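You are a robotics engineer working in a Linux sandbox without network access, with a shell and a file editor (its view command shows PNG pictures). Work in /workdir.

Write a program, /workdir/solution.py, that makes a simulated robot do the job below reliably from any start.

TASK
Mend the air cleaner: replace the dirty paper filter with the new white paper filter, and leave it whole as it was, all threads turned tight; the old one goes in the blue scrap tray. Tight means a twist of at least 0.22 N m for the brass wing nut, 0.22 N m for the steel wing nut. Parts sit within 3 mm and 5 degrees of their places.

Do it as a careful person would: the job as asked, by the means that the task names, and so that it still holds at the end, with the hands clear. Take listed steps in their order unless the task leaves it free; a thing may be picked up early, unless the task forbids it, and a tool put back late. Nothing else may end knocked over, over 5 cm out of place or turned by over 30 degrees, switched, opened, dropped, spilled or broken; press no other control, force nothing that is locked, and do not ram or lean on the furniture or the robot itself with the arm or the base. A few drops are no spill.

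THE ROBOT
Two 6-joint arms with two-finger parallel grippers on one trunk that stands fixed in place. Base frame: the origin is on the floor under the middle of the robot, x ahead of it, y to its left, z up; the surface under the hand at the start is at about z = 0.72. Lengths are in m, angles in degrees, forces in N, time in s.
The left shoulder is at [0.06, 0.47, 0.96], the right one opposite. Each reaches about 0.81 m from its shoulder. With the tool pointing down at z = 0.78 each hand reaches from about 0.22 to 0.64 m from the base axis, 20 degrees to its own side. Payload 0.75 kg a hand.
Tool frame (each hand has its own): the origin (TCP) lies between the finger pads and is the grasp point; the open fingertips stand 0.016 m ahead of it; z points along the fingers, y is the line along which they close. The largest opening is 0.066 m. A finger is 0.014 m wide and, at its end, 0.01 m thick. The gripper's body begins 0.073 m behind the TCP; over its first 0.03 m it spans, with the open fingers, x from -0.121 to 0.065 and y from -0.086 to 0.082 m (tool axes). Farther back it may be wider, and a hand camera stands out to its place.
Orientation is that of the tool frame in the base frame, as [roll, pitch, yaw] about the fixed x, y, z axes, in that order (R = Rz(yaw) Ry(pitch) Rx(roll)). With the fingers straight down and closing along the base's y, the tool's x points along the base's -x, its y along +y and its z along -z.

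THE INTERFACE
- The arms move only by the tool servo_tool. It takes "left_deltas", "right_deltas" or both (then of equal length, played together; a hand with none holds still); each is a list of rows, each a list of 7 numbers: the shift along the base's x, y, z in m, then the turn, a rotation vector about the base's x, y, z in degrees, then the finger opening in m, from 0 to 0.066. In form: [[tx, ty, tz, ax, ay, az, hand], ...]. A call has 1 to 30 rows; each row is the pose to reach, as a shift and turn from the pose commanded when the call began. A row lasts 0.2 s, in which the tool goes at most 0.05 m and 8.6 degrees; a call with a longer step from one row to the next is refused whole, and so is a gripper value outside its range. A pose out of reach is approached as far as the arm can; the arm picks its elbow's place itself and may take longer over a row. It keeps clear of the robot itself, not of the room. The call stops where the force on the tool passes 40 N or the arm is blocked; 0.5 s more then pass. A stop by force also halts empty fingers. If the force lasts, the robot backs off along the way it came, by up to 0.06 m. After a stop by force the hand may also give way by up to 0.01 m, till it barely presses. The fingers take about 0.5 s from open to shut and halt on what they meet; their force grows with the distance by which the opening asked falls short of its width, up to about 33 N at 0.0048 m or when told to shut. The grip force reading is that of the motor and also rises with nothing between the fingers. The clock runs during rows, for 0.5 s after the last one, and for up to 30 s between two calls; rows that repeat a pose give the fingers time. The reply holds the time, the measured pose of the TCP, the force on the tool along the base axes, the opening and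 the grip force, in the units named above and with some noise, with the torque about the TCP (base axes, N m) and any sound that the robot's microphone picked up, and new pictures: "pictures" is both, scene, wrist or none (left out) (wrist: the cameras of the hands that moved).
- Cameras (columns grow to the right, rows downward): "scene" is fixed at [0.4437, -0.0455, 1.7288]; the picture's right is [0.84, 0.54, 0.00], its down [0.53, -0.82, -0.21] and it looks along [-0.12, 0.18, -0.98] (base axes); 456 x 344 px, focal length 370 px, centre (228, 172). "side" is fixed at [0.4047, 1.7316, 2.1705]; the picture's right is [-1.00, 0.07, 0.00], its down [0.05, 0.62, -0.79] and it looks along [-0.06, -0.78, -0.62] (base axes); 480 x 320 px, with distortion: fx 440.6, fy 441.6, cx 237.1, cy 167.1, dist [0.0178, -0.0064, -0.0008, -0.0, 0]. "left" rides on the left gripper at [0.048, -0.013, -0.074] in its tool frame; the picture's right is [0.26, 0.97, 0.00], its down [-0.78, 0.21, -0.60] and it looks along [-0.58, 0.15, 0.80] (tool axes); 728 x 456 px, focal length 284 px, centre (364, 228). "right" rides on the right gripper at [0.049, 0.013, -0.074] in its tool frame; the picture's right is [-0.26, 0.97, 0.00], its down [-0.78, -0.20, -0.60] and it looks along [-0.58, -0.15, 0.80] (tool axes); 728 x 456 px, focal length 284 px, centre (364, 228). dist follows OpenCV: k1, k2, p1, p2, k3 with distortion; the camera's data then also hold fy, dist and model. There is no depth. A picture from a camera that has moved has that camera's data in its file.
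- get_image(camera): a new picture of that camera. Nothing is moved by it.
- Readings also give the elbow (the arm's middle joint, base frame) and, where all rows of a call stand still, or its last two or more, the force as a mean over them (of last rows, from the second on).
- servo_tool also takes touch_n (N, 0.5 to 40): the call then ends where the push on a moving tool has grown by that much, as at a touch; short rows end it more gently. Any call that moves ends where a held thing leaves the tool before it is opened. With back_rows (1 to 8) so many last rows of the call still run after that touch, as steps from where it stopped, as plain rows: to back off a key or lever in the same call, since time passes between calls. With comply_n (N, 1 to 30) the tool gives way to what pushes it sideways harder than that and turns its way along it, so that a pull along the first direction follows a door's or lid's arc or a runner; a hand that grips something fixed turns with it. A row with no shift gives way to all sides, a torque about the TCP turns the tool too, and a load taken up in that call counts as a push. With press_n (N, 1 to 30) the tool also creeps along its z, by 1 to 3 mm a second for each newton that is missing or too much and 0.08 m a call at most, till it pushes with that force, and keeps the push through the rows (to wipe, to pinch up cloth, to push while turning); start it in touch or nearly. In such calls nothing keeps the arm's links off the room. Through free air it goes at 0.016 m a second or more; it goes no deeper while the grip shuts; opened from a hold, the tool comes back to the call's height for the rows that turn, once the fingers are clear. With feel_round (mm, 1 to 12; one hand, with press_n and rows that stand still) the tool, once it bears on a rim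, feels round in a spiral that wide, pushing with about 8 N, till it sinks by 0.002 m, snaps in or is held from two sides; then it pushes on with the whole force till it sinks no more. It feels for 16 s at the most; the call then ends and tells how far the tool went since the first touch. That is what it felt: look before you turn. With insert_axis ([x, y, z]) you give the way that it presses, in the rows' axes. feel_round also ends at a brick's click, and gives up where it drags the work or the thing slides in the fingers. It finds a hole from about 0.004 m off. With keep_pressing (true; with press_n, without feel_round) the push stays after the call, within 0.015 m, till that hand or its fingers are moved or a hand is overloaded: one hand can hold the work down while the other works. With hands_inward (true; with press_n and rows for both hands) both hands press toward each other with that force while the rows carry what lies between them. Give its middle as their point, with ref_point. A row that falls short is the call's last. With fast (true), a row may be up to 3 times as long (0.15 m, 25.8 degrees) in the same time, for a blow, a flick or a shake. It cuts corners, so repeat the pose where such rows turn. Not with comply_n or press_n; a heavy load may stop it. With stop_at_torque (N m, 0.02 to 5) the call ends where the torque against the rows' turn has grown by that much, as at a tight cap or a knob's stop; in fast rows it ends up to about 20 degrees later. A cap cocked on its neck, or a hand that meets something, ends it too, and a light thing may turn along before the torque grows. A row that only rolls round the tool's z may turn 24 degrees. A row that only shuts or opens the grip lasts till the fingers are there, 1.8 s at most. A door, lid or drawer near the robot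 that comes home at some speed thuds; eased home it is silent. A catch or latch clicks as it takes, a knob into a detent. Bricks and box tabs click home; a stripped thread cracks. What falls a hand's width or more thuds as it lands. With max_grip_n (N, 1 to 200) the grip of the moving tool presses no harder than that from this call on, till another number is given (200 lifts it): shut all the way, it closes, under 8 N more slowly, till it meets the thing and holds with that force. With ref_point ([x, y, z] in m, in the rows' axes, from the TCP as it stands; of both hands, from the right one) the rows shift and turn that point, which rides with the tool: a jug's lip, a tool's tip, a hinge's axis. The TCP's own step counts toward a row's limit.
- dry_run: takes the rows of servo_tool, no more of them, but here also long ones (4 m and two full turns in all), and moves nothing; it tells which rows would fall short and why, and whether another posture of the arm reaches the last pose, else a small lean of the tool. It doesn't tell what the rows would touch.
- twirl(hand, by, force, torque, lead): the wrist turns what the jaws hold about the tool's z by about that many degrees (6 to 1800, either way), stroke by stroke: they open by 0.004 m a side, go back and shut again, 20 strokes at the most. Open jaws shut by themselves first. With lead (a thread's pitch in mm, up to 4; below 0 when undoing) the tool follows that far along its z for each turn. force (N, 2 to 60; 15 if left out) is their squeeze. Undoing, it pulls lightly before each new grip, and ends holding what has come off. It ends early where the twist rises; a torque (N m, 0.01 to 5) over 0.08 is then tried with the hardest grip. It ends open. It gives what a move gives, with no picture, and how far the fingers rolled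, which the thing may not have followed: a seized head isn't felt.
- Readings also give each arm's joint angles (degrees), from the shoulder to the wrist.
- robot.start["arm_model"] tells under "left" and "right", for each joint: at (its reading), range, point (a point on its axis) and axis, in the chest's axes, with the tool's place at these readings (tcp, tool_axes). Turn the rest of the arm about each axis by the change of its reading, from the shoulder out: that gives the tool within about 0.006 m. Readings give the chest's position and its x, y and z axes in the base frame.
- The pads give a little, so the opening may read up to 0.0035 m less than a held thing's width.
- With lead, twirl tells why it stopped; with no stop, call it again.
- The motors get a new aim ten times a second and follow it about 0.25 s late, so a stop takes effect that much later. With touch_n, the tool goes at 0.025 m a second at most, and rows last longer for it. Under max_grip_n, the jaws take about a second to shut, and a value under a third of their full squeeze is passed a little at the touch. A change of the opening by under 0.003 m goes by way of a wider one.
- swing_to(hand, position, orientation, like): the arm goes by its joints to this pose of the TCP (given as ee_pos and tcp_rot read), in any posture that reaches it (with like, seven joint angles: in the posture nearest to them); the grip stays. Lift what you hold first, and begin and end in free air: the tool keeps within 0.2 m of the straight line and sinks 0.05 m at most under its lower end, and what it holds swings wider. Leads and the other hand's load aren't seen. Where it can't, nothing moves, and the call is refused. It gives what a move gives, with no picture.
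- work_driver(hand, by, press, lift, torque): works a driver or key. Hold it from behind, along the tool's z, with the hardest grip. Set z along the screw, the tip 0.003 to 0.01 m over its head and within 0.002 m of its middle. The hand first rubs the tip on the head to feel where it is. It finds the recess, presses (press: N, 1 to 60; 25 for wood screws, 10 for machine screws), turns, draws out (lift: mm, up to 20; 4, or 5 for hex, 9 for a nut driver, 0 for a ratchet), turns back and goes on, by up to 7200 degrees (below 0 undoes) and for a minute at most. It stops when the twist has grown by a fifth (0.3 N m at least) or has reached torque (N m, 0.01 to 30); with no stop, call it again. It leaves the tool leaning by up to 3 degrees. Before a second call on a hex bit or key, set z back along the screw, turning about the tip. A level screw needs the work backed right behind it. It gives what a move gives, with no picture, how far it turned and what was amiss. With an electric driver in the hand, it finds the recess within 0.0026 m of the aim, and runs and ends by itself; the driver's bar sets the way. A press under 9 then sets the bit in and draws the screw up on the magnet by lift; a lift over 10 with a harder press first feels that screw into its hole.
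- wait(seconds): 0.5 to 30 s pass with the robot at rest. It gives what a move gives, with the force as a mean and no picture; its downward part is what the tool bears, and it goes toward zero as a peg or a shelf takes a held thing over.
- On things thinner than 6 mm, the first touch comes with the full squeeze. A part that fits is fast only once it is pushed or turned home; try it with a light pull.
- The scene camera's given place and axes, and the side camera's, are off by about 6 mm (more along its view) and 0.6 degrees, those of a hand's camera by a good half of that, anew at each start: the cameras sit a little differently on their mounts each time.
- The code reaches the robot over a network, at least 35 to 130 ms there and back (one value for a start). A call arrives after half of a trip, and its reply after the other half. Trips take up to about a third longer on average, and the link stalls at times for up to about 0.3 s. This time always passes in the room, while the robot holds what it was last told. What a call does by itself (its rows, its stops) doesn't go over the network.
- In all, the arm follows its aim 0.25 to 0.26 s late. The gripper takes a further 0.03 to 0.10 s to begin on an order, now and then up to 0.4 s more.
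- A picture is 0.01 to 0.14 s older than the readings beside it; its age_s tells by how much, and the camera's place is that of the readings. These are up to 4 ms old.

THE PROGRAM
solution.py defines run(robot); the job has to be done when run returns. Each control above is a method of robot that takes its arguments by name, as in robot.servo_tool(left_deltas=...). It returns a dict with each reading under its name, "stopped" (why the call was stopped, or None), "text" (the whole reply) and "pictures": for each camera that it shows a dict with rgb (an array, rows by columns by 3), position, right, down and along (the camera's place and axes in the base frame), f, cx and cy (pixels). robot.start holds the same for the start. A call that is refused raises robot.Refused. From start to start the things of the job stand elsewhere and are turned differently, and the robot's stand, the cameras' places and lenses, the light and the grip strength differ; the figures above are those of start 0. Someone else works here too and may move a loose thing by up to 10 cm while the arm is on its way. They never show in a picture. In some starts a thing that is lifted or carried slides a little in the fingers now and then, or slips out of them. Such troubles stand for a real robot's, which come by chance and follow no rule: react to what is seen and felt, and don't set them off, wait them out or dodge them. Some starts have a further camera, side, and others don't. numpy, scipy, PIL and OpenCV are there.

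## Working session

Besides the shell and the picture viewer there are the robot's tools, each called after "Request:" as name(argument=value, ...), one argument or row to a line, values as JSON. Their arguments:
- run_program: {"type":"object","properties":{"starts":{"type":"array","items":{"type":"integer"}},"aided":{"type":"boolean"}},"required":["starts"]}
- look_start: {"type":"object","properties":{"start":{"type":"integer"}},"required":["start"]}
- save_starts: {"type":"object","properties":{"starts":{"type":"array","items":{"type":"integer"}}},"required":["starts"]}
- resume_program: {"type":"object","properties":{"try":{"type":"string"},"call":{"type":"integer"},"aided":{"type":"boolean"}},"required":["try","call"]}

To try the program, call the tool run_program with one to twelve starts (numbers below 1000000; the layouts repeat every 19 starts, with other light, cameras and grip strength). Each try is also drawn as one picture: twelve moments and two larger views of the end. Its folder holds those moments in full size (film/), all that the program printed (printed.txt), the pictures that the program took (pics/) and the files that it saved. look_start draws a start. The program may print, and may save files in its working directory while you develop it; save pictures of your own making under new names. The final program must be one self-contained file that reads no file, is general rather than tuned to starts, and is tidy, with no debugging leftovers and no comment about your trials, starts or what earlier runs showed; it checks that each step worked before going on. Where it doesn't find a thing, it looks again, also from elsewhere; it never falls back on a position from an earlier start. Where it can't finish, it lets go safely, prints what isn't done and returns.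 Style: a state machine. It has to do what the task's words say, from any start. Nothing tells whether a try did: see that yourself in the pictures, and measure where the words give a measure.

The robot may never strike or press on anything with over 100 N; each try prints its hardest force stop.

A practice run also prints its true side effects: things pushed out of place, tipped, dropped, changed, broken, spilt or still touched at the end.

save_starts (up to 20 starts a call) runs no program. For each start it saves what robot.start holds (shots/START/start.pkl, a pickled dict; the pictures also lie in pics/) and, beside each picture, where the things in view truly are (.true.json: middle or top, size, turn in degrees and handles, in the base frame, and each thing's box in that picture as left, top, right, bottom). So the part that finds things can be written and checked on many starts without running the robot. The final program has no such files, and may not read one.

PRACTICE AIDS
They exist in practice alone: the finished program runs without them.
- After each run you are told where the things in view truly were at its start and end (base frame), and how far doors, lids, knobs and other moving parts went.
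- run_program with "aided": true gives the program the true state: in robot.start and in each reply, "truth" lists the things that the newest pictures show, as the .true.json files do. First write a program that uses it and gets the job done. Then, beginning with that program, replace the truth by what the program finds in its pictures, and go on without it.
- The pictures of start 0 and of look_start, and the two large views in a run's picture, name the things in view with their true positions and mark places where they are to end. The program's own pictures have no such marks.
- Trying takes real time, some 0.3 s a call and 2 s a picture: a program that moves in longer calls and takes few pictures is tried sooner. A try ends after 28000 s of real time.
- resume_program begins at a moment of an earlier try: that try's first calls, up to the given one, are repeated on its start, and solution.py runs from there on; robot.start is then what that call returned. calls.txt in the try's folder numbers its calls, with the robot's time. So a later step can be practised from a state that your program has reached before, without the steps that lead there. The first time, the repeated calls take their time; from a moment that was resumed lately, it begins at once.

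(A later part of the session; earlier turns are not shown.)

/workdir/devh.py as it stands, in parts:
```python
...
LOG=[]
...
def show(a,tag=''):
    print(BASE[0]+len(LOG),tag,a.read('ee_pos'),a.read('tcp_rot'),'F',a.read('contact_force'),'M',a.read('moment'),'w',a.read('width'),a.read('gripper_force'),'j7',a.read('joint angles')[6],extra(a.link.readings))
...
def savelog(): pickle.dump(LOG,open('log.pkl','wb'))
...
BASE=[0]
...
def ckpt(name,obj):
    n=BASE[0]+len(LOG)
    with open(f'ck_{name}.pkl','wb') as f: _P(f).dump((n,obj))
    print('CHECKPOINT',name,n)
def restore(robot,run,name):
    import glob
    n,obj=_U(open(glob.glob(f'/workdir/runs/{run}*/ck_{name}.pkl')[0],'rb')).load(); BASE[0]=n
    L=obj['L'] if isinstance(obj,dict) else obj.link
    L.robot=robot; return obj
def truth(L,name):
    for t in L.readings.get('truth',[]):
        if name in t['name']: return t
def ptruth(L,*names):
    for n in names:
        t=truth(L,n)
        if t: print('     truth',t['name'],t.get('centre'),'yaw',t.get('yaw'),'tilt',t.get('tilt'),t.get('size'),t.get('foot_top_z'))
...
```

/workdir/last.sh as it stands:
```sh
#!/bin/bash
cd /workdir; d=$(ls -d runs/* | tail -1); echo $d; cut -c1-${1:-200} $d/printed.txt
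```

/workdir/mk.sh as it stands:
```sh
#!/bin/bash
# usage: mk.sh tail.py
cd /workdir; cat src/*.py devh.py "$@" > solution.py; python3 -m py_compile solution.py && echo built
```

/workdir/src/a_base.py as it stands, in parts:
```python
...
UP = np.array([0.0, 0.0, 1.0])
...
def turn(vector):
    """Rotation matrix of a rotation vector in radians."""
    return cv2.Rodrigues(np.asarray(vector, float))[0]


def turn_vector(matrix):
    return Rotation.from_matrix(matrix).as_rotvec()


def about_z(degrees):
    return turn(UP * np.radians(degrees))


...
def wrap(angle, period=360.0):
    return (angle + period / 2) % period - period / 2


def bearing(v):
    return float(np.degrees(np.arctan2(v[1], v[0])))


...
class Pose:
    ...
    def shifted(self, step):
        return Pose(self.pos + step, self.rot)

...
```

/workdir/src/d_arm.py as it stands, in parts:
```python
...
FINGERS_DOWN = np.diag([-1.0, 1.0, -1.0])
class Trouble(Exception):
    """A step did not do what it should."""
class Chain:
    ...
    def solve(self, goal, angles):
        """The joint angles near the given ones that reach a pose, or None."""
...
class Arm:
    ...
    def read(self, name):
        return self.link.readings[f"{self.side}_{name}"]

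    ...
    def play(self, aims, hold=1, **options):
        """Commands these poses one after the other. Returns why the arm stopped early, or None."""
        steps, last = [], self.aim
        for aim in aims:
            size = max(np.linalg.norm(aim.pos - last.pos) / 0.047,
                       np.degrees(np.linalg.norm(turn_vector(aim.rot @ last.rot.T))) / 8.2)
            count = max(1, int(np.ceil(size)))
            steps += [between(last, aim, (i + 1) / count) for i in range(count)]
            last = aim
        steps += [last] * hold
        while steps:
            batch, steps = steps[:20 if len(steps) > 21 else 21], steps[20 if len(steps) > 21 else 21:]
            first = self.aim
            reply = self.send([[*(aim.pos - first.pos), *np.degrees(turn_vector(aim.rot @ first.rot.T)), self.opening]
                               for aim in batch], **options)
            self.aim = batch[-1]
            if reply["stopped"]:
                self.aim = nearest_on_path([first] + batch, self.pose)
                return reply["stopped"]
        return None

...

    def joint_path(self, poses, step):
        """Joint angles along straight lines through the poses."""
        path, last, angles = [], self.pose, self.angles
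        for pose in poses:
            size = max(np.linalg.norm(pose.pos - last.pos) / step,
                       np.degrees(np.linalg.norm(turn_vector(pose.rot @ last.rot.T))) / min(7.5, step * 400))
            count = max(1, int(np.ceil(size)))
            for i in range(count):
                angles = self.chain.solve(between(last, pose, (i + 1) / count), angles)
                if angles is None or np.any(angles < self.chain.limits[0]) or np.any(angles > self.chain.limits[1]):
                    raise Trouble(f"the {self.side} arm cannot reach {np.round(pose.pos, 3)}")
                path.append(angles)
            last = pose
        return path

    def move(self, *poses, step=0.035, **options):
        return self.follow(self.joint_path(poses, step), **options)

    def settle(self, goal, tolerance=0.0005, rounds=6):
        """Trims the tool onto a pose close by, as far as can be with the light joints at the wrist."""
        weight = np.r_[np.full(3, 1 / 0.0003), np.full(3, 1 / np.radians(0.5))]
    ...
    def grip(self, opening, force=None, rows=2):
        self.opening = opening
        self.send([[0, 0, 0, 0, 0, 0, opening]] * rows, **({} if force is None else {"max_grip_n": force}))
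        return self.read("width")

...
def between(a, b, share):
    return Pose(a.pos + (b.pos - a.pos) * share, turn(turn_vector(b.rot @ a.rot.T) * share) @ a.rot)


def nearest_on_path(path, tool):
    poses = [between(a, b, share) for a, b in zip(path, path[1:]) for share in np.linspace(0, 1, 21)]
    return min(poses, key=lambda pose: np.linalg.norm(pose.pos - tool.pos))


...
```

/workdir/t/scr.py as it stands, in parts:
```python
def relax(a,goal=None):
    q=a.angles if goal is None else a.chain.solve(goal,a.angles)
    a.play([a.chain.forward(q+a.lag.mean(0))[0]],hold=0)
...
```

```bash
cd /workdir; python3 - <<'EOF'
s=open('src/d_arm.py').read()
old=s[s.index("    def joint_path(self, poses, step):"):s.index("    def move(self, *poses")]
new='''    def joint_path(self, poses, step):
        """Joint angles along straight lines through the poses, the last joint going round the way it can."""
        path, last, angles = [], self.pose, self.angles
        for pose in poses:
            size = max(np.linalg.norm(pose.pos - last.pos) / step,
                       np.degrees(np.linalg.norm(turn_vector(pose.rot @ last.rot.T))) / min(7.5, step * 400))
            shares = np.linspace(0, 1, max(1, int(np.ceil(size))) + 1)[1:]
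            piece = []
            for share in shares:
                angles = self.chain.solve(between(last, pose, share), angles)
                if angles is None:
                    raise Trouble(f"the {self.side} arm cannot reach {np.round(pose.pos, 3)}")
                piece.append(angles)
            piece = np.array(piece)
            piece[:, 5] += shares * (wrap(angles[5], 2 * np.pi) - angles[5])
            path += list(piece)
            last, angles = pose, piece[-1]
        return path

'''
s=s.replace(old,new)
s=s.replace("""                self.aim = nearest_on_path([first] + batch, self.pose)
""","""                reset = "now the measured one" in reply["stopped"]
                self.aim = self.pose if reset else nearest_on_path([first] + batch, self.pose)
""")
open('src/d_arm.py','w').write(s)
EOF
cat > t/t8.py <<'EOF'
def hp(a,point,lean,twist,outside=True):
    point=np.array(point,float)
    return Pose(point,about_z(bearing(point-a.chain.shoulder)+twist)@turn([0,-np.radians(lean),0])@about_z(180*outside)@FINGERS_DOWN)
def run(robot):
    D=restore(robot,'019','sleeve'); L,a,cam,S=D['L'],D['a'],D['cam'],D['S']; t0=time.time(); V=[]
    def look(tag):
        v=cam.look(); V.append((tag,len(LOG)+BASE[0],a.read('width'),L.readings.get('truth'))); print('look',tag,a.read('joint angles'))
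    def at(z,yaw=90): return (S@Pose([0,0,z],about_z(yaw)@FINGERS_DOWN)).shifted([0.0,0,0])
    def view(p,lean,twist,outside,back,tag):
        P=hp(a,p,lean,twist,outside); a.move(P.shifted(-P.axis*back),hold=2); look(tag)
    a.move(at(0.21),step=0.02)
    c=S.at([0,0,0.19])
    view(c,20,-20,True,0.02,'stack')
    view(c,35,-20,True,0.02,'stack')
    G=hp(a,S.at([0,0,0.102]),20,-20); G=G.shifted(-G.axis*0.008)
    a.move(G.shifted(UP*0.09)); a.move(G.shifted(UP*0.03),step=0.015); look('stack')
    a.move(G,step=0.01); show(a); look('stack'); a.grip(0,10); look('held sleeve'); ptruth(L,'foam','dirty')
    P=a.pose.shifted([-0.002,0,0]); a.move(P); a.move(P.shifted(S.axis*0.03),step=0.008); look('held sleeve'); ptruth(L,'foam','dirty')
    a.move(P.shifted(S.axis*0.125),step=0.015); look('held sleeve'); ptruth(L,'foam','dirty')
    ckpt('sleeveup',D); pickle.dump(V,open('V.pkl','wb'))
    if truth(L,'dirty')['centre'][2]>0.82: return
    spot=hp(a,[0.35,0.55,0.72+0.032+0.0075],20,-20)
    a.move(spot.shifted(UP*0.19),spot.shifted(UP*0.02)); a.move(spot.shifted(-UP*0.005),step=0.006,learn=False); show(a,'down'); relax(a)
    a.grip(0.066); a.move(spot.shifted(UP*0.04),step=0.01); look('sleeve'); ptruth(L,'foam')
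    a.move(spot.shifted(UP*0.15))
    view([0.35,0.55,0.87],0,-100,False,0,'sleeve')
    view([0.455,0.476,0.86],20,-20,True,0.0,'cover'); view([0.455,0.476,0.84],20,-20,True,0.0,'cover')
    view([0.455,0.476,0.86],0,60,False,0.0,'cover'); view([0.455,0.476,0.86],30,0,False,0.04,'cover')
    a.move(hp(a,[0.5,0.33,0.88],0,0,False))
    for p,n in (([0.544,0.382],'brass'),([0.534,0.298],'steel')):
        for z,lean,tw in ((0.765,0,0),(0.75,0,40),(0.765,0,-50),(0.765,20,0)):
            view([*p,z],lean,tw,False,0,n)
        a.move(a.pose.shifted(UP*0.05))
    a.move(a.pose.shifted(UP*0.08))
    view([0.396,0.347,0.83],0,0,False,0.0,'new'); view([0.396,0.347,0.83],25,0,False,0.0,'new'); view([0.396,0.347,0.86],0,80,False,0.0,'new')
    view([0.396,0.347,0.86],20,-20,True,0.0,'new'); view([0.396,0.347,0.81],20,-20,True,0.0,'new')
    a.move(a.pose.shifted(UP*0.14))
    view(c,20,-20,True,0.02,'old'); view(c,0,0,False,0.02,'old'); view(S.at([0,0,0.15]),40,0,False,0.06,'old')
    view(c,20,-20,True,0.02,'old')
    ckpt('old',D); pickle.dump(V,open('V.pkl','wb'))
    G=hp(a,S.at([0,0,0.104]),20,-20); G=G.shifted(-G.axis*0.008)
    a.move(G.shifted(UP*0.09)); a.move(G,step=0.015); show(a); a.grip(0,12); show(a); look('held old')
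    P=a.pose; a.move(P.shifted(S.axis*0.05),step=0.01); look('held old'); a.move(P.shifted(S.axis*0.125),step=0.01); look('held old'); ptruth(L,'dirty','base')
    spot=hp(a,[0.40,-0.05,0.724+0.038+0.0075],20,-20)
    a.move(hp(a,[0.39,0.02,0.95],20,-20),spot.shifted(UP*0.07),spot.shifted(UP*0.02)); a.move(spot.shifted(-UP*0.005),step=0.006,learn=False); show(a,'down'); relax(a)
    a.grip(0.066); a.move(spot.shifted(UP*0.07),step=0.02); look('old in tray'); ptruth(L,'dirty','tray')
    a.move(hp(a,[0.39,0.0,0.95],20,-20))
    view(c,20,-20,True,0.02,'bare'); view(c,0,0,False,0.02,'bare'); view(c,0,70,False,-0.01,'bare'); view(S.at([0,0,0.13]),40,0,False,0.07,'bare')
    ckpt('bare',D); pickle.dump(V,open('V.pkl','wb'))
    print('real',time.time()-t0,'sim',L.readings['time_s']); savelog()
EOF
./mk.sh t/scr.py t/t8.py
```

```text
built
```

Request:
resume_program(
  try="019_start9",
  call=115,
  aided=true,
)

```text
start 9: the program ran to its end; ended at 267 s after 17 calls; force stops 0; side effects: ac foam is still touched; picture: runs/021_start9/film.png
truly, at the start (base frame, m): white paper filter middle [0.396, 0.347, 0.75], turned 94.0 degrees; air cleaner cover middle [0.405, 0.15, 0.837], turned -90.0 degrees; steel wing nut middle [0.405, 0.15, 0.897], turned -90.0 degrees; scrap top [0.4, -0.05, 0.724], turned -90.0 degrees; blue scrap tray middle [0.4, -0.05, 0.735], turned -90.0 degrees; air cleaner base middle [0.405, 0.15, 0.81], turned -90.0 degrees; torch middle [0.645, -0.18, 0.742], turned -90.0 degrees
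truly, at the end (base frame, m): white paper filter middle [0.396, 0.347, 0.75], turned 94.0 degrees; yellow foam sleeve middle [0.407, 0.146, 0.937], turned 50.0 degrees; brass wing nut middle [0.544, 0.382, 0.729], turned 158.0 degrees; air cleaner cover middle [0.455, 0.476, 0.771], turned -89.0 degrees; steel wing nut middle [0.534, 0.298, 0.729], turned -23.0 degrees; dirty paper filter middle [0.405, 0.148, 0.932], turned 50.0 degrees; scrap top [0.4, -0.05, 0.724], turned -90.0 degrees; air cleaner base middle [0.407, 0.15, 0.81], turned -91.0 degrees; blue scrap tray middle [0.4, -0.05, 0.735], turned -90.0 degrees; torch middle [0.645, -0.18, 0.742], turned -90.0 degrees
look stack [39.0, 13.7, 0.0, 101.0, 10.4, 48.1, 150.7]
look stack [35.7, 8.3, 0.0, 113.5, 31.3, 29.7, 129.6]
look stack [39.0, 20.5, 0.0, 105.7, 12.8, 37.0, 147.4]
124  [0.4054, 0.1552, 0.8275] [179.8, -19.5, -62.6] F [-2.4, 2.1, 4.7] M [0.2, 0.24, -0.09] w 0.0662 0.1 j7 145.1 
look stack [39.0, 24.1, 0.0, 106.2, 14.7, 32.7, 145.1]
look held sleeve [39.1, 24.1, 0.0, 106.4, 14.9, 32.1, 145.1]
     truth yellow foam sleeve [0.41, 0.151, 0.812] yaw 52.0 tilt 0 [0.058, 0.058, 0.044] [0.79, 0.834]
     truth dirty paper filter [0.408, 0.15, 0.816] yaw 51.0 tilt 0 [0.058, 0.058, 0.06] [0.786, 0.846]
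look held sleeve [39.5, 21.2, 0.0, 104.2, 13.1, 37.0, 147.5]
     truth yellow foam sleeve [0.41, 0.146, 0.842] yaw 51.0 tilt 4 [0.058, 0.058, 0.044] [0.817, 0.866]
     truth dirty paper filter [0.409, 0.147, 0.836] yaw 51.0 tilt 4 [0.058, 0.058, 0.06] [0.804, 0.869]
look held sleeve [39.5, 12.3, 0.0, 97.3, 10.1, 52.0, 151.8]
     truth yellow foam sleeve [0.407, 0.146, 0.937] yaw 50.0 tilt 5 [0.058, 0.058, 0.044] [0.912, 0.962]
     truth dirty paper filter [0.405, 0.148, 0.932] yaw 50.0 tilt 5 [0.058, 0.058, 0.06] [0.898, 0.965]
CHECKPOINT sleeveup 132
```

```bash
cd /workdir; ./last.sh 170 | head -30; ls runs/021*/pics/*.png | wc -l
```

```text
runs/021_start9
look stack [39.0, 13.7, 0.0, 101.0, 10.4, 48.1, 150.7]
look stack [35.7, 8.3, 0.0, 113.5, 31.3, 29.7, 129.6]
look stack [39.0, 20.5, 0.0, 105.7, 12.8, 37.0, 147.4]
124  [0.4054, 0.1552, 0.8275] [179.8, -19.5, -62.6] F [-2.4, 2.1, 4.7] M [0.2, 0.24, -0.09] w 0.0662 0.1 j7 145.1 
look stack [39.0, 24.1, 0.0, 106.2, 14.7, 32.7, 145.1]
look held sleeve [39.1, 24.1, 0.0, 106.4, 14.9, 32.1, 145.1]
     truth yellow foam sleeve [0.41, 0.151, 0.812] yaw 52.0 tilt 0 [0.058, 0.058, 0.044] [0.79, 0.834]
     truth dirty paper filter [0.408, 0.15, 0.816] yaw 51.0 tilt 0 [0.058, 0.058, 0.06] [0.786, 0.846]
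look held sleeve [39.5, 21.2, 0.0, 104.2, 13.1, 37.0, 147.5]
     truth yellow foam sleeve [0.41, 0.146, 0.842] yaw 51.0 tilt 4 [0.058, 0.058, 0.044] [0.817, 0.866]
     truth dirty paper filter [0.409, 0.147, 0.836] yaw 51.0 tilt 4 [0.058, 0.058, 0.06] [0.804, 0.869]
look held sleeve [39.5, 12.3, 0.0, 97.3, 10.1, 52.0, 151.8]
     truth yellow foam sleeve [0.407, 0.146, 0.937] yaw 50.0 tilt 5 [0.058, 0.058, 0.044] [0.912, 0.962]
     truth dirty paper filter [0.405, 0.148, 0.932] yaw 50.0 tilt 5 [0.058, 0.058, 0.06] [0.898, 0.965]
CHECKPOINT sleeveup 132
8
```

```bash
cd /workdir; ls -la . src t runs 2>/dev/null | head -120; wc -l src/*.py devh.py vdev.py t/*.py
```

```text
.:
total 152
drwxr-xr-x 10 agent agent  4096 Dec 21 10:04 .
drwxr-xr-x 22 root  root   4096 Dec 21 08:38 ..
drwxr-xr-x  2 agent agent  4096 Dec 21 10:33 __pycache__
-rw-r--r--  1 agent agent  2042 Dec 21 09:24 cal_c.py
-rw-r--r--  1 agent agent  2263 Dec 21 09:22 cal_f.py
-rw-r--r--  1 agent agent  5094 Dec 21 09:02 dev2.py
-rw-r--r--  1 agent agent  2925 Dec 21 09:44 devh.py
-rw-r--r--  1 agent agent  1917 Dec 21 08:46 devlib.py
-rw-r--r--  1 agent agent   327 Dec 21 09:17 fin.py
-rw-r--r--  1 agent agent   973 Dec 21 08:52 id1.py
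-rw-r--r--  1 agent agent  1497 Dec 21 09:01 id2.py
-rw-r--r--  1 agent agent   977 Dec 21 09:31 id3.py
-rw-r--r--  1 agent agent  1322 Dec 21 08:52 kin.py
-rwxr-xr-x  1 agent agent    96 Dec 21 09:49 last.sh
-rwxr-xr-x  1 agent agent   137 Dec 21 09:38 mk.sh
-rw-r--r--  1 agent agent  1404 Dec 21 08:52 mont.py
-rw-r--r--  1 agent agent   959 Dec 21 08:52 ov.py
drwxr-xr-x  2 agent agent  4096 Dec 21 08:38 pics
drwxr-xr-x 25 agent agent  4096 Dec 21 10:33 runs
drwxr-xr-x 21 agent agent  4096 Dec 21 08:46 shots
-rw-r--r--  1 agent agent   669 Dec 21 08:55 show.py
-rw-r--r--  1 agent agent 33710 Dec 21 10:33 solution.py
drwxr-xr-x  2 agent agent  4096 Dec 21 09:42 src
drwxr-xr-x  3 agent agent  4096 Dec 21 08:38 start0
drwxr-xr-x  2 agent agent  4096 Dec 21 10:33 t
drwxr-xr-x  2 agent agent  4096 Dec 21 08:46 tmp
-rw-r--r--  1 agent agent   768 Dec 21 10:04 topv.py
-rw-r--r--  1 agent agent  5051 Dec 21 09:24 vdev.py

runs:
total 100
drwxr-xr-x 25 agent agent 4096 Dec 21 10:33 .
drwxr-xr-x 10 agent agent 4096 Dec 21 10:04 ..
drwxr-xr-x  4 agent agent 4096 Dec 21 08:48 002_start0
drwxr-xr-x  4 agent agent 4096 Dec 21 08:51 003_start0
drwxr-xr-x  4 agent agent 4096 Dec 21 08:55 004_start4
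drwxr-xr-x  4 agent agent 4096 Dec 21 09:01 005_start4
drwxr-xr-x  4 agent agent 4096 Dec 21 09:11 006_start4
drwxr-xr-x  4 agent agent 4096 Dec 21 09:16 007_start14
drwxr-xr-x  4 agent agent 4096 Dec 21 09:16 007_start17
drwxr-xr-x  4 agent agent 4096 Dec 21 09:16 007_start4
drwxr-xr-x  4 agent agent 4096 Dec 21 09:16 007_start9
drwxr-xr-x  4 agent agent 4096 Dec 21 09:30 008_start4
drwxr-xr-x  4 agent agent 4096 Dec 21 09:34 009_start4
drwxr-xr-x  4 agent agent 4096 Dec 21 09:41 010_start4
drwxr-xr-x  4 agent agent 4096 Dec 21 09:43 011_start9
drwxr-xr-x  4 agent agent 4096 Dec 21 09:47 012_start9
drwxr-xr-x  4 agent agent 4096 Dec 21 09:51 013_start9
drwxr-xr-x  4 agent agent 4096 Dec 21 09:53 014_start9
drwxr-xr-x  4 agent agent 4096 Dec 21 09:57 015_start9
drwxr-xr-x  4 agent agent 4096 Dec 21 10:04 016_start9
drwxr-xr-x  4 agent agent 4096 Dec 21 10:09 017_start9
drwxr-xr-x  4 agent agent 4096 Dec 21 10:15 018_start9
drwxr-xr-x  4 agent agent 4096 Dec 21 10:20 019_start9
drwxr-xr-x  4 agent agent 4096 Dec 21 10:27 020_start9
drwxr-xr-x  4 agent agent 4096 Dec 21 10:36 021_start9

src:
total 44
drwxr-xr-x  2 agent agent  4096 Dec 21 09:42 .
drwxr-xr-x 10 agent agent  4096 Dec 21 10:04 ..
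-rw-r--r--  1 agent agent  1739 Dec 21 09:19 a_base.py
-rw-r--r--  1 agent agent 10955 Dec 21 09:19 b_view.py
-rw-r--r--  1 agent agent  2198 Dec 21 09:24 c_fingers.py
-rw-r--r--  1 agent agent  9966 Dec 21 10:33 d_arm.py
-rw-r--r--  1 agent agent   782 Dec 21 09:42 e_eye.py

t:
total 44
drwxr-xr-x  2 agent agent 4096 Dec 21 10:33 .
drwxr-xr-x 10 agent agent 4096 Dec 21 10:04 ..
-rw-r--r--  1 agent agent 1390 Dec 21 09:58 scr.py
-rw-r--r--  1 agent agent  895 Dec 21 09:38 t1.py
-rw-r--r--  1 agent agent  890 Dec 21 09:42 t2.py
-rw-r--r--  1 agent agent  716 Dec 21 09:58 t3.py
-rw-r--r--  1 agent agent 1920 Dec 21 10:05 t4.py
-rw-r--r--  1 agent agent  734 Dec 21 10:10 t5.py
-rw-r--r--  1 agent agent 1540 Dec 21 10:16 t6.py
-rw-r--r--  1 agent agent  924 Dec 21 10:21 t7.py
-rw-r--r--  1 agent agent 3755 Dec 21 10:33 t8.py
   70 src/a_base.py
  204 src/b_view.py
   45 src/c_fingers.py
  216 src/d_arm.py
   20 src/e_eye.py
   59 devh.py
   97 vdev.py
   26 t/scr.py
   17 t/t1.py
   19 t/t2.py
   17 t/t3.py
   29 t/t4.py
   13 t/t5.py
   21 t/t6.py
   17 t/t7.py
   50 t/t8.py
  920 total
```

```bash
cd /workdir; cat src/a_base.py src/b_view.py src/c_fingers.py
```

```text
import cv2
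import numpy as np
from scipy.spatial.transform import Rotation

UP = np.array([0.0, 0.0, 1.0])


# ---------------------------------------------------------------- geometry

def turn(vector):
    """Rotation matrix of a rotation vector in radians."""
    return cv2.Rodrigues(np.asarray(vector, float))[0]


def turn_vector(matrix):
    return Rotation.from_matrix(matrix).as_rotvec()


def about_z(degrees):
    return turn(UP * np.radians(degrees))


def unit(v):
    return v / np.maximum(np.linalg.norm(v, axis=-1, keepdims=True), 1e-12)


def wrap(angle, period=360.0):
    return (angle + period / 2) % period - period / 2


def bearing(v):
    return float(np.degrees(np.arctan2(v[1], v[0])))


def angle_between(a, b):
    return float(np.degrees(np.arccos(np.clip(unit(a) @ unit(b), -1, 1))))


def tilt_onto(a, b):
    """The smallest rotation that takes direction a to direction b."""
    return turn(unit(np.cross(a, b)) * np.radians(angle_between(a, b)))


class Pose:
    def __init__(self, pos=(0, 0, 0), rot=None):
        self.pos = np.array(pos, float)
        self.rot = np.eye(3) if rot is None else np.array(rot, float)

    def __matmul__(self, other):
        return Pose(self.at(other.pos), self.rot @ other.rot)

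    def at(self, points):
        return np.asarray(points, float) @ self.rot.T + self.pos

    def inverse(self):
        return Pose(-self.pos @ self.rot, self.rot.T)

    def shifted(self, step):
        return Pose(self.pos + step, self.rot)

    def turned(self, rot, pivot):
        return Pose(pivot + rot @ (self.pos - pivot), rot @ self.rot)

    @property
    def axis(self):
        return self.rot[:, 2]

    @property
    def yaw(self):
        return bearing(self.rot[:, 0])


# ---------------------------------------------------------------- pictures

class View:
    """A picture with its camera's pose. `blind` marks pixels covered by the robot's own fingers."""

    def __init__(self, picture):
        self.rgb = np.ascontiguousarray(picture["rgb"][:, :, :3]).astype(np.uint8)
        axes = np.array([picture["right"], picture["down"], picture["along"]], float).T
        self.camera = Pose(picture["position"], Rotation.from_matrix(axes).as_matrix())
        self.focal = np.array([picture["f"], picture.get("fy", picture["f"])], float)
        self.centre = np.array([picture["cx"], picture["cy"]], float) - 0.5
        self.soft = cv2.GaussianBlur(self.rgb.astype(np.float32), (0, 0), 0.7)
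        self.blind = np.zeros(self.rgb.shape[:2], np.uint8)
        self._slopes = {}

    def project(self, points):
        local = (points - self.camera.pos) @ self.camera.rot
        return local[..., :2] / np.maximum(local[..., 2:], 1e-3) * self.focal + self.centre

    def on_level(self, pixel, z):
        """Where the ray through a pixel meets the level plane at height z."""
        ray = self.camera.rot @ np.append((np.asarray(pixel) - self.centre) / self.focal, 1.0)
        return self.camera.pos + ray * (z - self.camera.pos[2]) / ray[2]

    def clear(self, pixels, margin=3):
        rows, cols = self.blind.shape
        x, y = np.round(pixels[..., 0]).astype(int), np.round(pixels[..., 1]).astype(int)
        inside = (x >= margin) & (x < cols - margin) & (y >= margin) & (y < rows - margin)
        return inside & (self.blind[np.clip(y, 0, rows - 1), np.clip(x, 0, cols - 1)] == 0)

    def sample(self, pixels, image=None):
        """Values at a two-dimensional array of pixels."""
        return cv2.remap(self.soft if image is None else image, pixels.astype(np.float32), None,
                         cv2.INTER_LINEAR, borderMode=cv2.BORDER_REPLICATE)

    def edge_field(self, blur):
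        """Edge directions as doubled-angle vectors, of length near 1 at any clear edge."""
        if blur not in self._slopes:
            tone = cv2.GaussianBlur(np.log(self.soft + 30), (0, 0), 0.6)
            gx, gy = (cv2.Sobel(tone, cv2.CV_32F, *d, scale=1 / 8) for d in ((1, 0), (0, 1)))
            field = np.dstack([(gx * gx - gy * gy).mean(2), 2 * (gx * gy).mean(2)])
            size = np.linalg.norm(field, axis=2, keepdims=True)
            field = field / (size + 0.06 ** 2) * (self.blind == 0)[:, :, None]
            self._slopes[blur] = cv2.GaussianBlur(field.astype(np.float32), (0, 0), blur)
        return self._slopes[blur]


class Outline:
    """Sample points on a thing's edges, in its own frame, with their directions and part names."""

    def __init__(self, eye):
        self.eye = eye
        self.points, self.along, self.parts = np.zeros((0, 3)), np.zeros((0, 3)), np.zeros(0, object)
        self.shown = np.zeros(0, bool)

    def add(self, part, points, along, shown=True):
        self.points = np.vstack([self.points, points])
        self.along = np.vstack([self.along, unit(np.broadcast_to(along, points.shape))])
        self.parts = np.append(self.parts, [part] * len(points))
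        self.shown = np.append(self.shown, np.broadcast_to(shown, len(points)))

    def line(self, part, a, b, count, shown=True):
        a, b = np.asarray(a, float), np.asarray(b, float)
        self.add(part, a + (b - a) * ((np.arange(count) + 0.5) / count)[:, None], b - a, shown)

    def ring(self, part, radius, z, count, half=0):
        """A level circle; half=1 keeps the half toward the eye, half=-1 the other."""
        a = np.arange(count) * 2 * np.pi / count
        out = np.column_stack([np.cos(a), np.sin(a), 0 * a])
        self.add(part, out * radius + UP * z, np.cross(UP, out), half * (out @ self.eye - radius) >= 0)

    def flanks(self, part, radius, low, high, count):
        """The two straight sides of an upright cylinder as the eye sees them."""
        distance = np.hypot(*self.eye[:2])
        spread = np.arccos(min(1.0, radius / max(distance, 1e-6)))
        for a in np.arctan2(self.eye[1], self.eye[0]) + np.array([-spread, spread]):
            foot = radius * np.array([np.cos(a), np.sin(a), 0])
            self.line(part, foot + UP * low, foot + UP * high, count, distance > radius * 1.1)

    def hide_behind(self, radius, low, high, pose=None):
        """Drops the points that an upright cylinder (in the given pose) hides."""
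        back = Pose() if pose is None else pose.inverse()
        points, eye = back.at(self.points), back.at(self.eye)
        ray = eye - points
        rise = np.where(np.abs(ray[:, 2]) < 1e-9, 1e-9, ray[:, 2])
        ends = np.sort(np.clip((np.array([[low + 3e-4], [high - 3e-4]]) - points[:, 2]) / rise, 0, 1), axis=0)
        nearest = -(points[:, :2] * ray[:, :2]).sum(1) / np.maximum((ray[:, :2] ** 2).sum(1), 1e-12)
        t = np.clip(nearest, ends[0], ends[1])
        gap = np.linalg.norm(points[:, :2] + t[:, None] * ray[:, :2], axis=1)
        slack = np.where(t * np.linalg.norm(ray, axis=1) > 0.008, 0.0012, -0.0003)
        self.shown &= ~((ends[1] > ends[0]) & (gap < radius + slack))


def trace(view, shape, pose, parts=None):
    """A shape's visible edge points in the base frame, their directions, and their part names."""
    outline = shape(pose.inverse().at(view.camera.pos))
    keep = outline.shown if parts is None else outline.shown & np.isin(outline.parts, parts)
    return pose.at(outline.points[keep]), outline.along[keep] @ pose.rot.T, outline.parts[keep]


def picture_normals(view, points, along):
    pixels = view.project(points)
    tangent = unit(view.project(points + along * 1e-4) - pixels)
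    return pixels, tangent[..., ::-1] * [1, -1]


def nearest_edges(view, pixels, normals, reach):
    """For each pixel, the distance along its normal to the best edge, and that edge's clearness."""
    t = np.arange(-reach - 1, reach + 1.01, 0.5)
    line = pixels[:, None] + t[None, :, None] * normals[:, None]
    side = (normals[:, ::-1] * [1, -1])[:, None]
    profile = sum(view.sample(line + side * s) for s in (-1.2, 0, 1.2)) / 3
    slope = np.linalg.norm(profile[:, 2:] - profile[:, :-2], axis=2)
    before, here, after = slope[:, :-2], slope[:, 1:-1], slope[:, 2:]
    strength = here / (profile[:, 2:-2].mean(2) + 30)
    score = ((here >= before) & (here > after) & view.clear(line[:, 2:-2], 1)) * strength / (strength + 0.1)
    k = np.argmax(score * np.exp(-0.5 * (t[2:-2] / (0.8 * reach)) ** 2), axis=1)
    pick = np.arange(len(k)), k
    bend = np.minimum(before[pick] - 2 * here[pick] + after[pick], -1e-6)
    offset = t[2:-2][k] + 0.5 * np.clip(0.5 * (before[pick] - after[pick]) / bend, -1, 1)
    return offset, np.clip(score[pick] * 3 - 0.25, 0, 1)


def fit(view, shape, pose, pivot, shift_sd, turn_sd, reaches=(5, 3, 2, 2), parts=None, prior=None):
    """Moves a shape onto the picture's edges. The spreads (m, degrees; one value or one for each of
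    the shape's own axes) say how far it may stray from the prior pose. Returns the pose and, for each
    part, the share of its points that lie on an edge."""
    prior = prior or pose
    spread = np.r_[np.broadcast_to(shift_sd, 3), np.radians(np.broadcast_to(turn_sd, 3))] + 1e-7
    support = {}
    for reach in reaches:
        points, along, names = trace(view, shape, pose, parts)
        pixels, normals = picture_normals(view, points, along)
        seen = view.clear(pixels)
        if seen.sum() < 6:
            return pose, {}
        points, pixels, normals, names = points[seen], pixels[seen], normals[seen], names[seen]
        offset, clearness = nearest_edges(view, pixels, normals, reach)
        arm = points - pose.at(pivot)
        motions = list(prior.rot.T) + [np.cross(axis, arm) for axis in prior.rot.T]
        slopes = np.column_stack([((view.project(points + m * 1e-5) - pixels) * normals).sum(1) * 1e5
                                  for m in motions])
        strayed = np.r_[(pose.at(pivot) - prior.at(pivot)) @ prior.rot,
                        turn_vector(pose.rot @ prior.rot.T) @ prior.rot]
        step = np.zeros(6)
        for width in np.geomspace(reach, max(0.6, reach / 4), 5):
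            weight = clearness / (1 + ((offset - slopes @ step) / width) ** 2) ** 2
            step = np.linalg.solve((slopes.T * weight) @ slopes + np.diag(spread ** -2.0),
                                   (slopes.T * weight) @ offset - strayed / spread ** 2)
        pose = pose.turned(turn(prior.rot @ step[3:]), pose.at(pivot)).shifted(prior.rot @ step[:3])
        good = (np.abs(offset - slopes @ step) < 1.0) & (clearness > 0.2)
        support = {name: float(good[names == name].mean()) for name in set(names)}
        support["all"] = float(good.mean())
    return pose, support


def agreement(view, points, along, blur):
    """How well sets of edge points (sets, points, 3) lie along the picture's edges, one score a set."""
    pixels, normals = picture_normals(view, points, along)
    doubled = np.stack([normals[..., 0] ** 2 - normals[..., 1] ** 2, 2 * normals[..., 0] * normals[..., 1]], -1)
    field = np.concatenate([view.sample(pixels[i:i + 20000], view.edge_field(blur))
                            for i in range(0, len(pixels), 20000)])
    return ((field * doubled).sum(-1) * view.clear(pixels, 0)).mean(1)


def grid(*axes):
    return np.stack(np.meshgrid(*axes, indexing="ij"), -1).reshape(-1, len(axes))


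def span(half, step):
    count = int(np.ceil(half / step))
    return np.arange(-count, count + 1) * step


def best_shifts(view, shape, pose, shifts, parts=None, blur=1.5):
    """The shape at each of the shifts, best first, with its score."""
    points, along, _ = trace(view, shape, pose, parts)
    if len(points) == 0:
        return shifts, np.zeros(len(shifts))
    scores = agreement(view, points[None] + shifts[:, None], along[None], blur)
    order = np.argsort(-scores)
    return shifts[order], scores[order]


def sight_shifts(view, point, across, depth, depth_step=0.004):
    """A grid of shifts across and along the line of sight to a point, about two pixels apart."""
    sight = point - view.camera.pos
    step = 2.0 * np.linalg.norm(sight) / view.focal[0]
    axes = tilt_onto(view.camera.axis, sight) @ view.camera.rot
    return grid(span(across, step), span(across, step), span(depth, depth_step)) @ axes.T


def best_turn(view, shape, pose, pivot, degrees, parts, blur=1.5):
    """The pose, turned about the pivot by up to so many degrees, in which the parts fit best."""
    points, along, _ = trace(view, shape, pose, parts)
    if len(points) == 0:
        return pose
    centre = pose.at(pivot)
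    vectors = np.radians(grid(span(degrees, 0.7), span(degrees, 0.7), span(degrees, 1.5))) @ pose.rot.T
    turns = Rotation.from_rotvec(vectors).as_matrix().transpose(0, 2, 1)
    scores = agreement(view, (points - centre) @ turns + centre, along @ turns, blur)
    return pose.turned(turns[np.argmax(scores)].T, centre)


# ---------------------------------------------------------------- the robot's own fingers

TIP_Z = 0.0163
TIP_NEAR_X, TIP_FAR_X = 0.0072, -0.0026


def finger_edges(opening):
    def shape(eye):
        outline = Outline(eye)
        for side in (-1, 1):
            near = np.array([TIP_NEAR_X, side * opening / 2, TIP_Z])
            far = np.array([TIP_FAR_X, side * opening / 2, TIP_Z])
            outline.line("tip", 0.9 * near + 0.1 * far, 0.1 * near + 0.9 * far, 8)
            back = np.array([-0.361, side * 0.1, -1])
            outline.line("far", far + back * 0.002, far + back * 0.04, 16)
            near, back = near + [0, side * 0.0021, 0], np.array([0.2045, side * 0.429, -1])
            outline.line("outer", near + back * 0.002, near + back * 0.028, 16)
        return outline
    return shape


def finger_mask(view, tool, opening):
    """The pixels that the fingers cover, with a small margin."""
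    mask = np.zeros(view.blind.shape, np.uint8)
    for side in (-1, 1):
        corners = np.array([[TIP_NEAR_X, 0, TIP_Z], [TIP_FAR_X, 0, TIP_Z], [TIP_NEAR_X, 0.0021, TIP_Z],
                            [-0.0315, 0.008, -0.064], [0.012, 0, -0.02], [0.0146, 0.0176, -0.02],
                            [0.022, 0.004, -0.025], [0.024, 0.035, -0.032], [0.02, 0.06, -0.05],
                            [0.01, 0.0, -0.06], [0.0, 0.06, -0.06]])
        pixels = view.project(tool.at((corners + [0, opening / 2, 0]) * [1, side, 1]))
        for piece in (pixels[[0, 1, 2, 3, 4, 5, 9]], pixels[3:]):
            cv2.fillConvexPoly(mask, cv2.convexHull(np.clip(piece, -4000, 4000).astype(np.int32)), 1)
    return cv2.dilate(mask, np.ones((5, 5), np.uint8))


def find_fingers(view, tool, opening):
    """Where the fingers show in a hand camera's picture, as the pose of the tool; None if unclear."""
    shape = finger_edges(opening)
    shifts, _ = best_shifts(view, shape, tool, sight_shifts(view, tool.at([0, 0, 0.012]), 0.012, 0.018, 0.0015),
                            blur=1.0)
    eye = tool.inverse().at(view.camera.pos)
    pose, support = fit(view, shape, tool.shifted(shifts[0]), eye, 0.005, 0.3)
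    return pose if support and min(support.values()) > 0.55 else None
```

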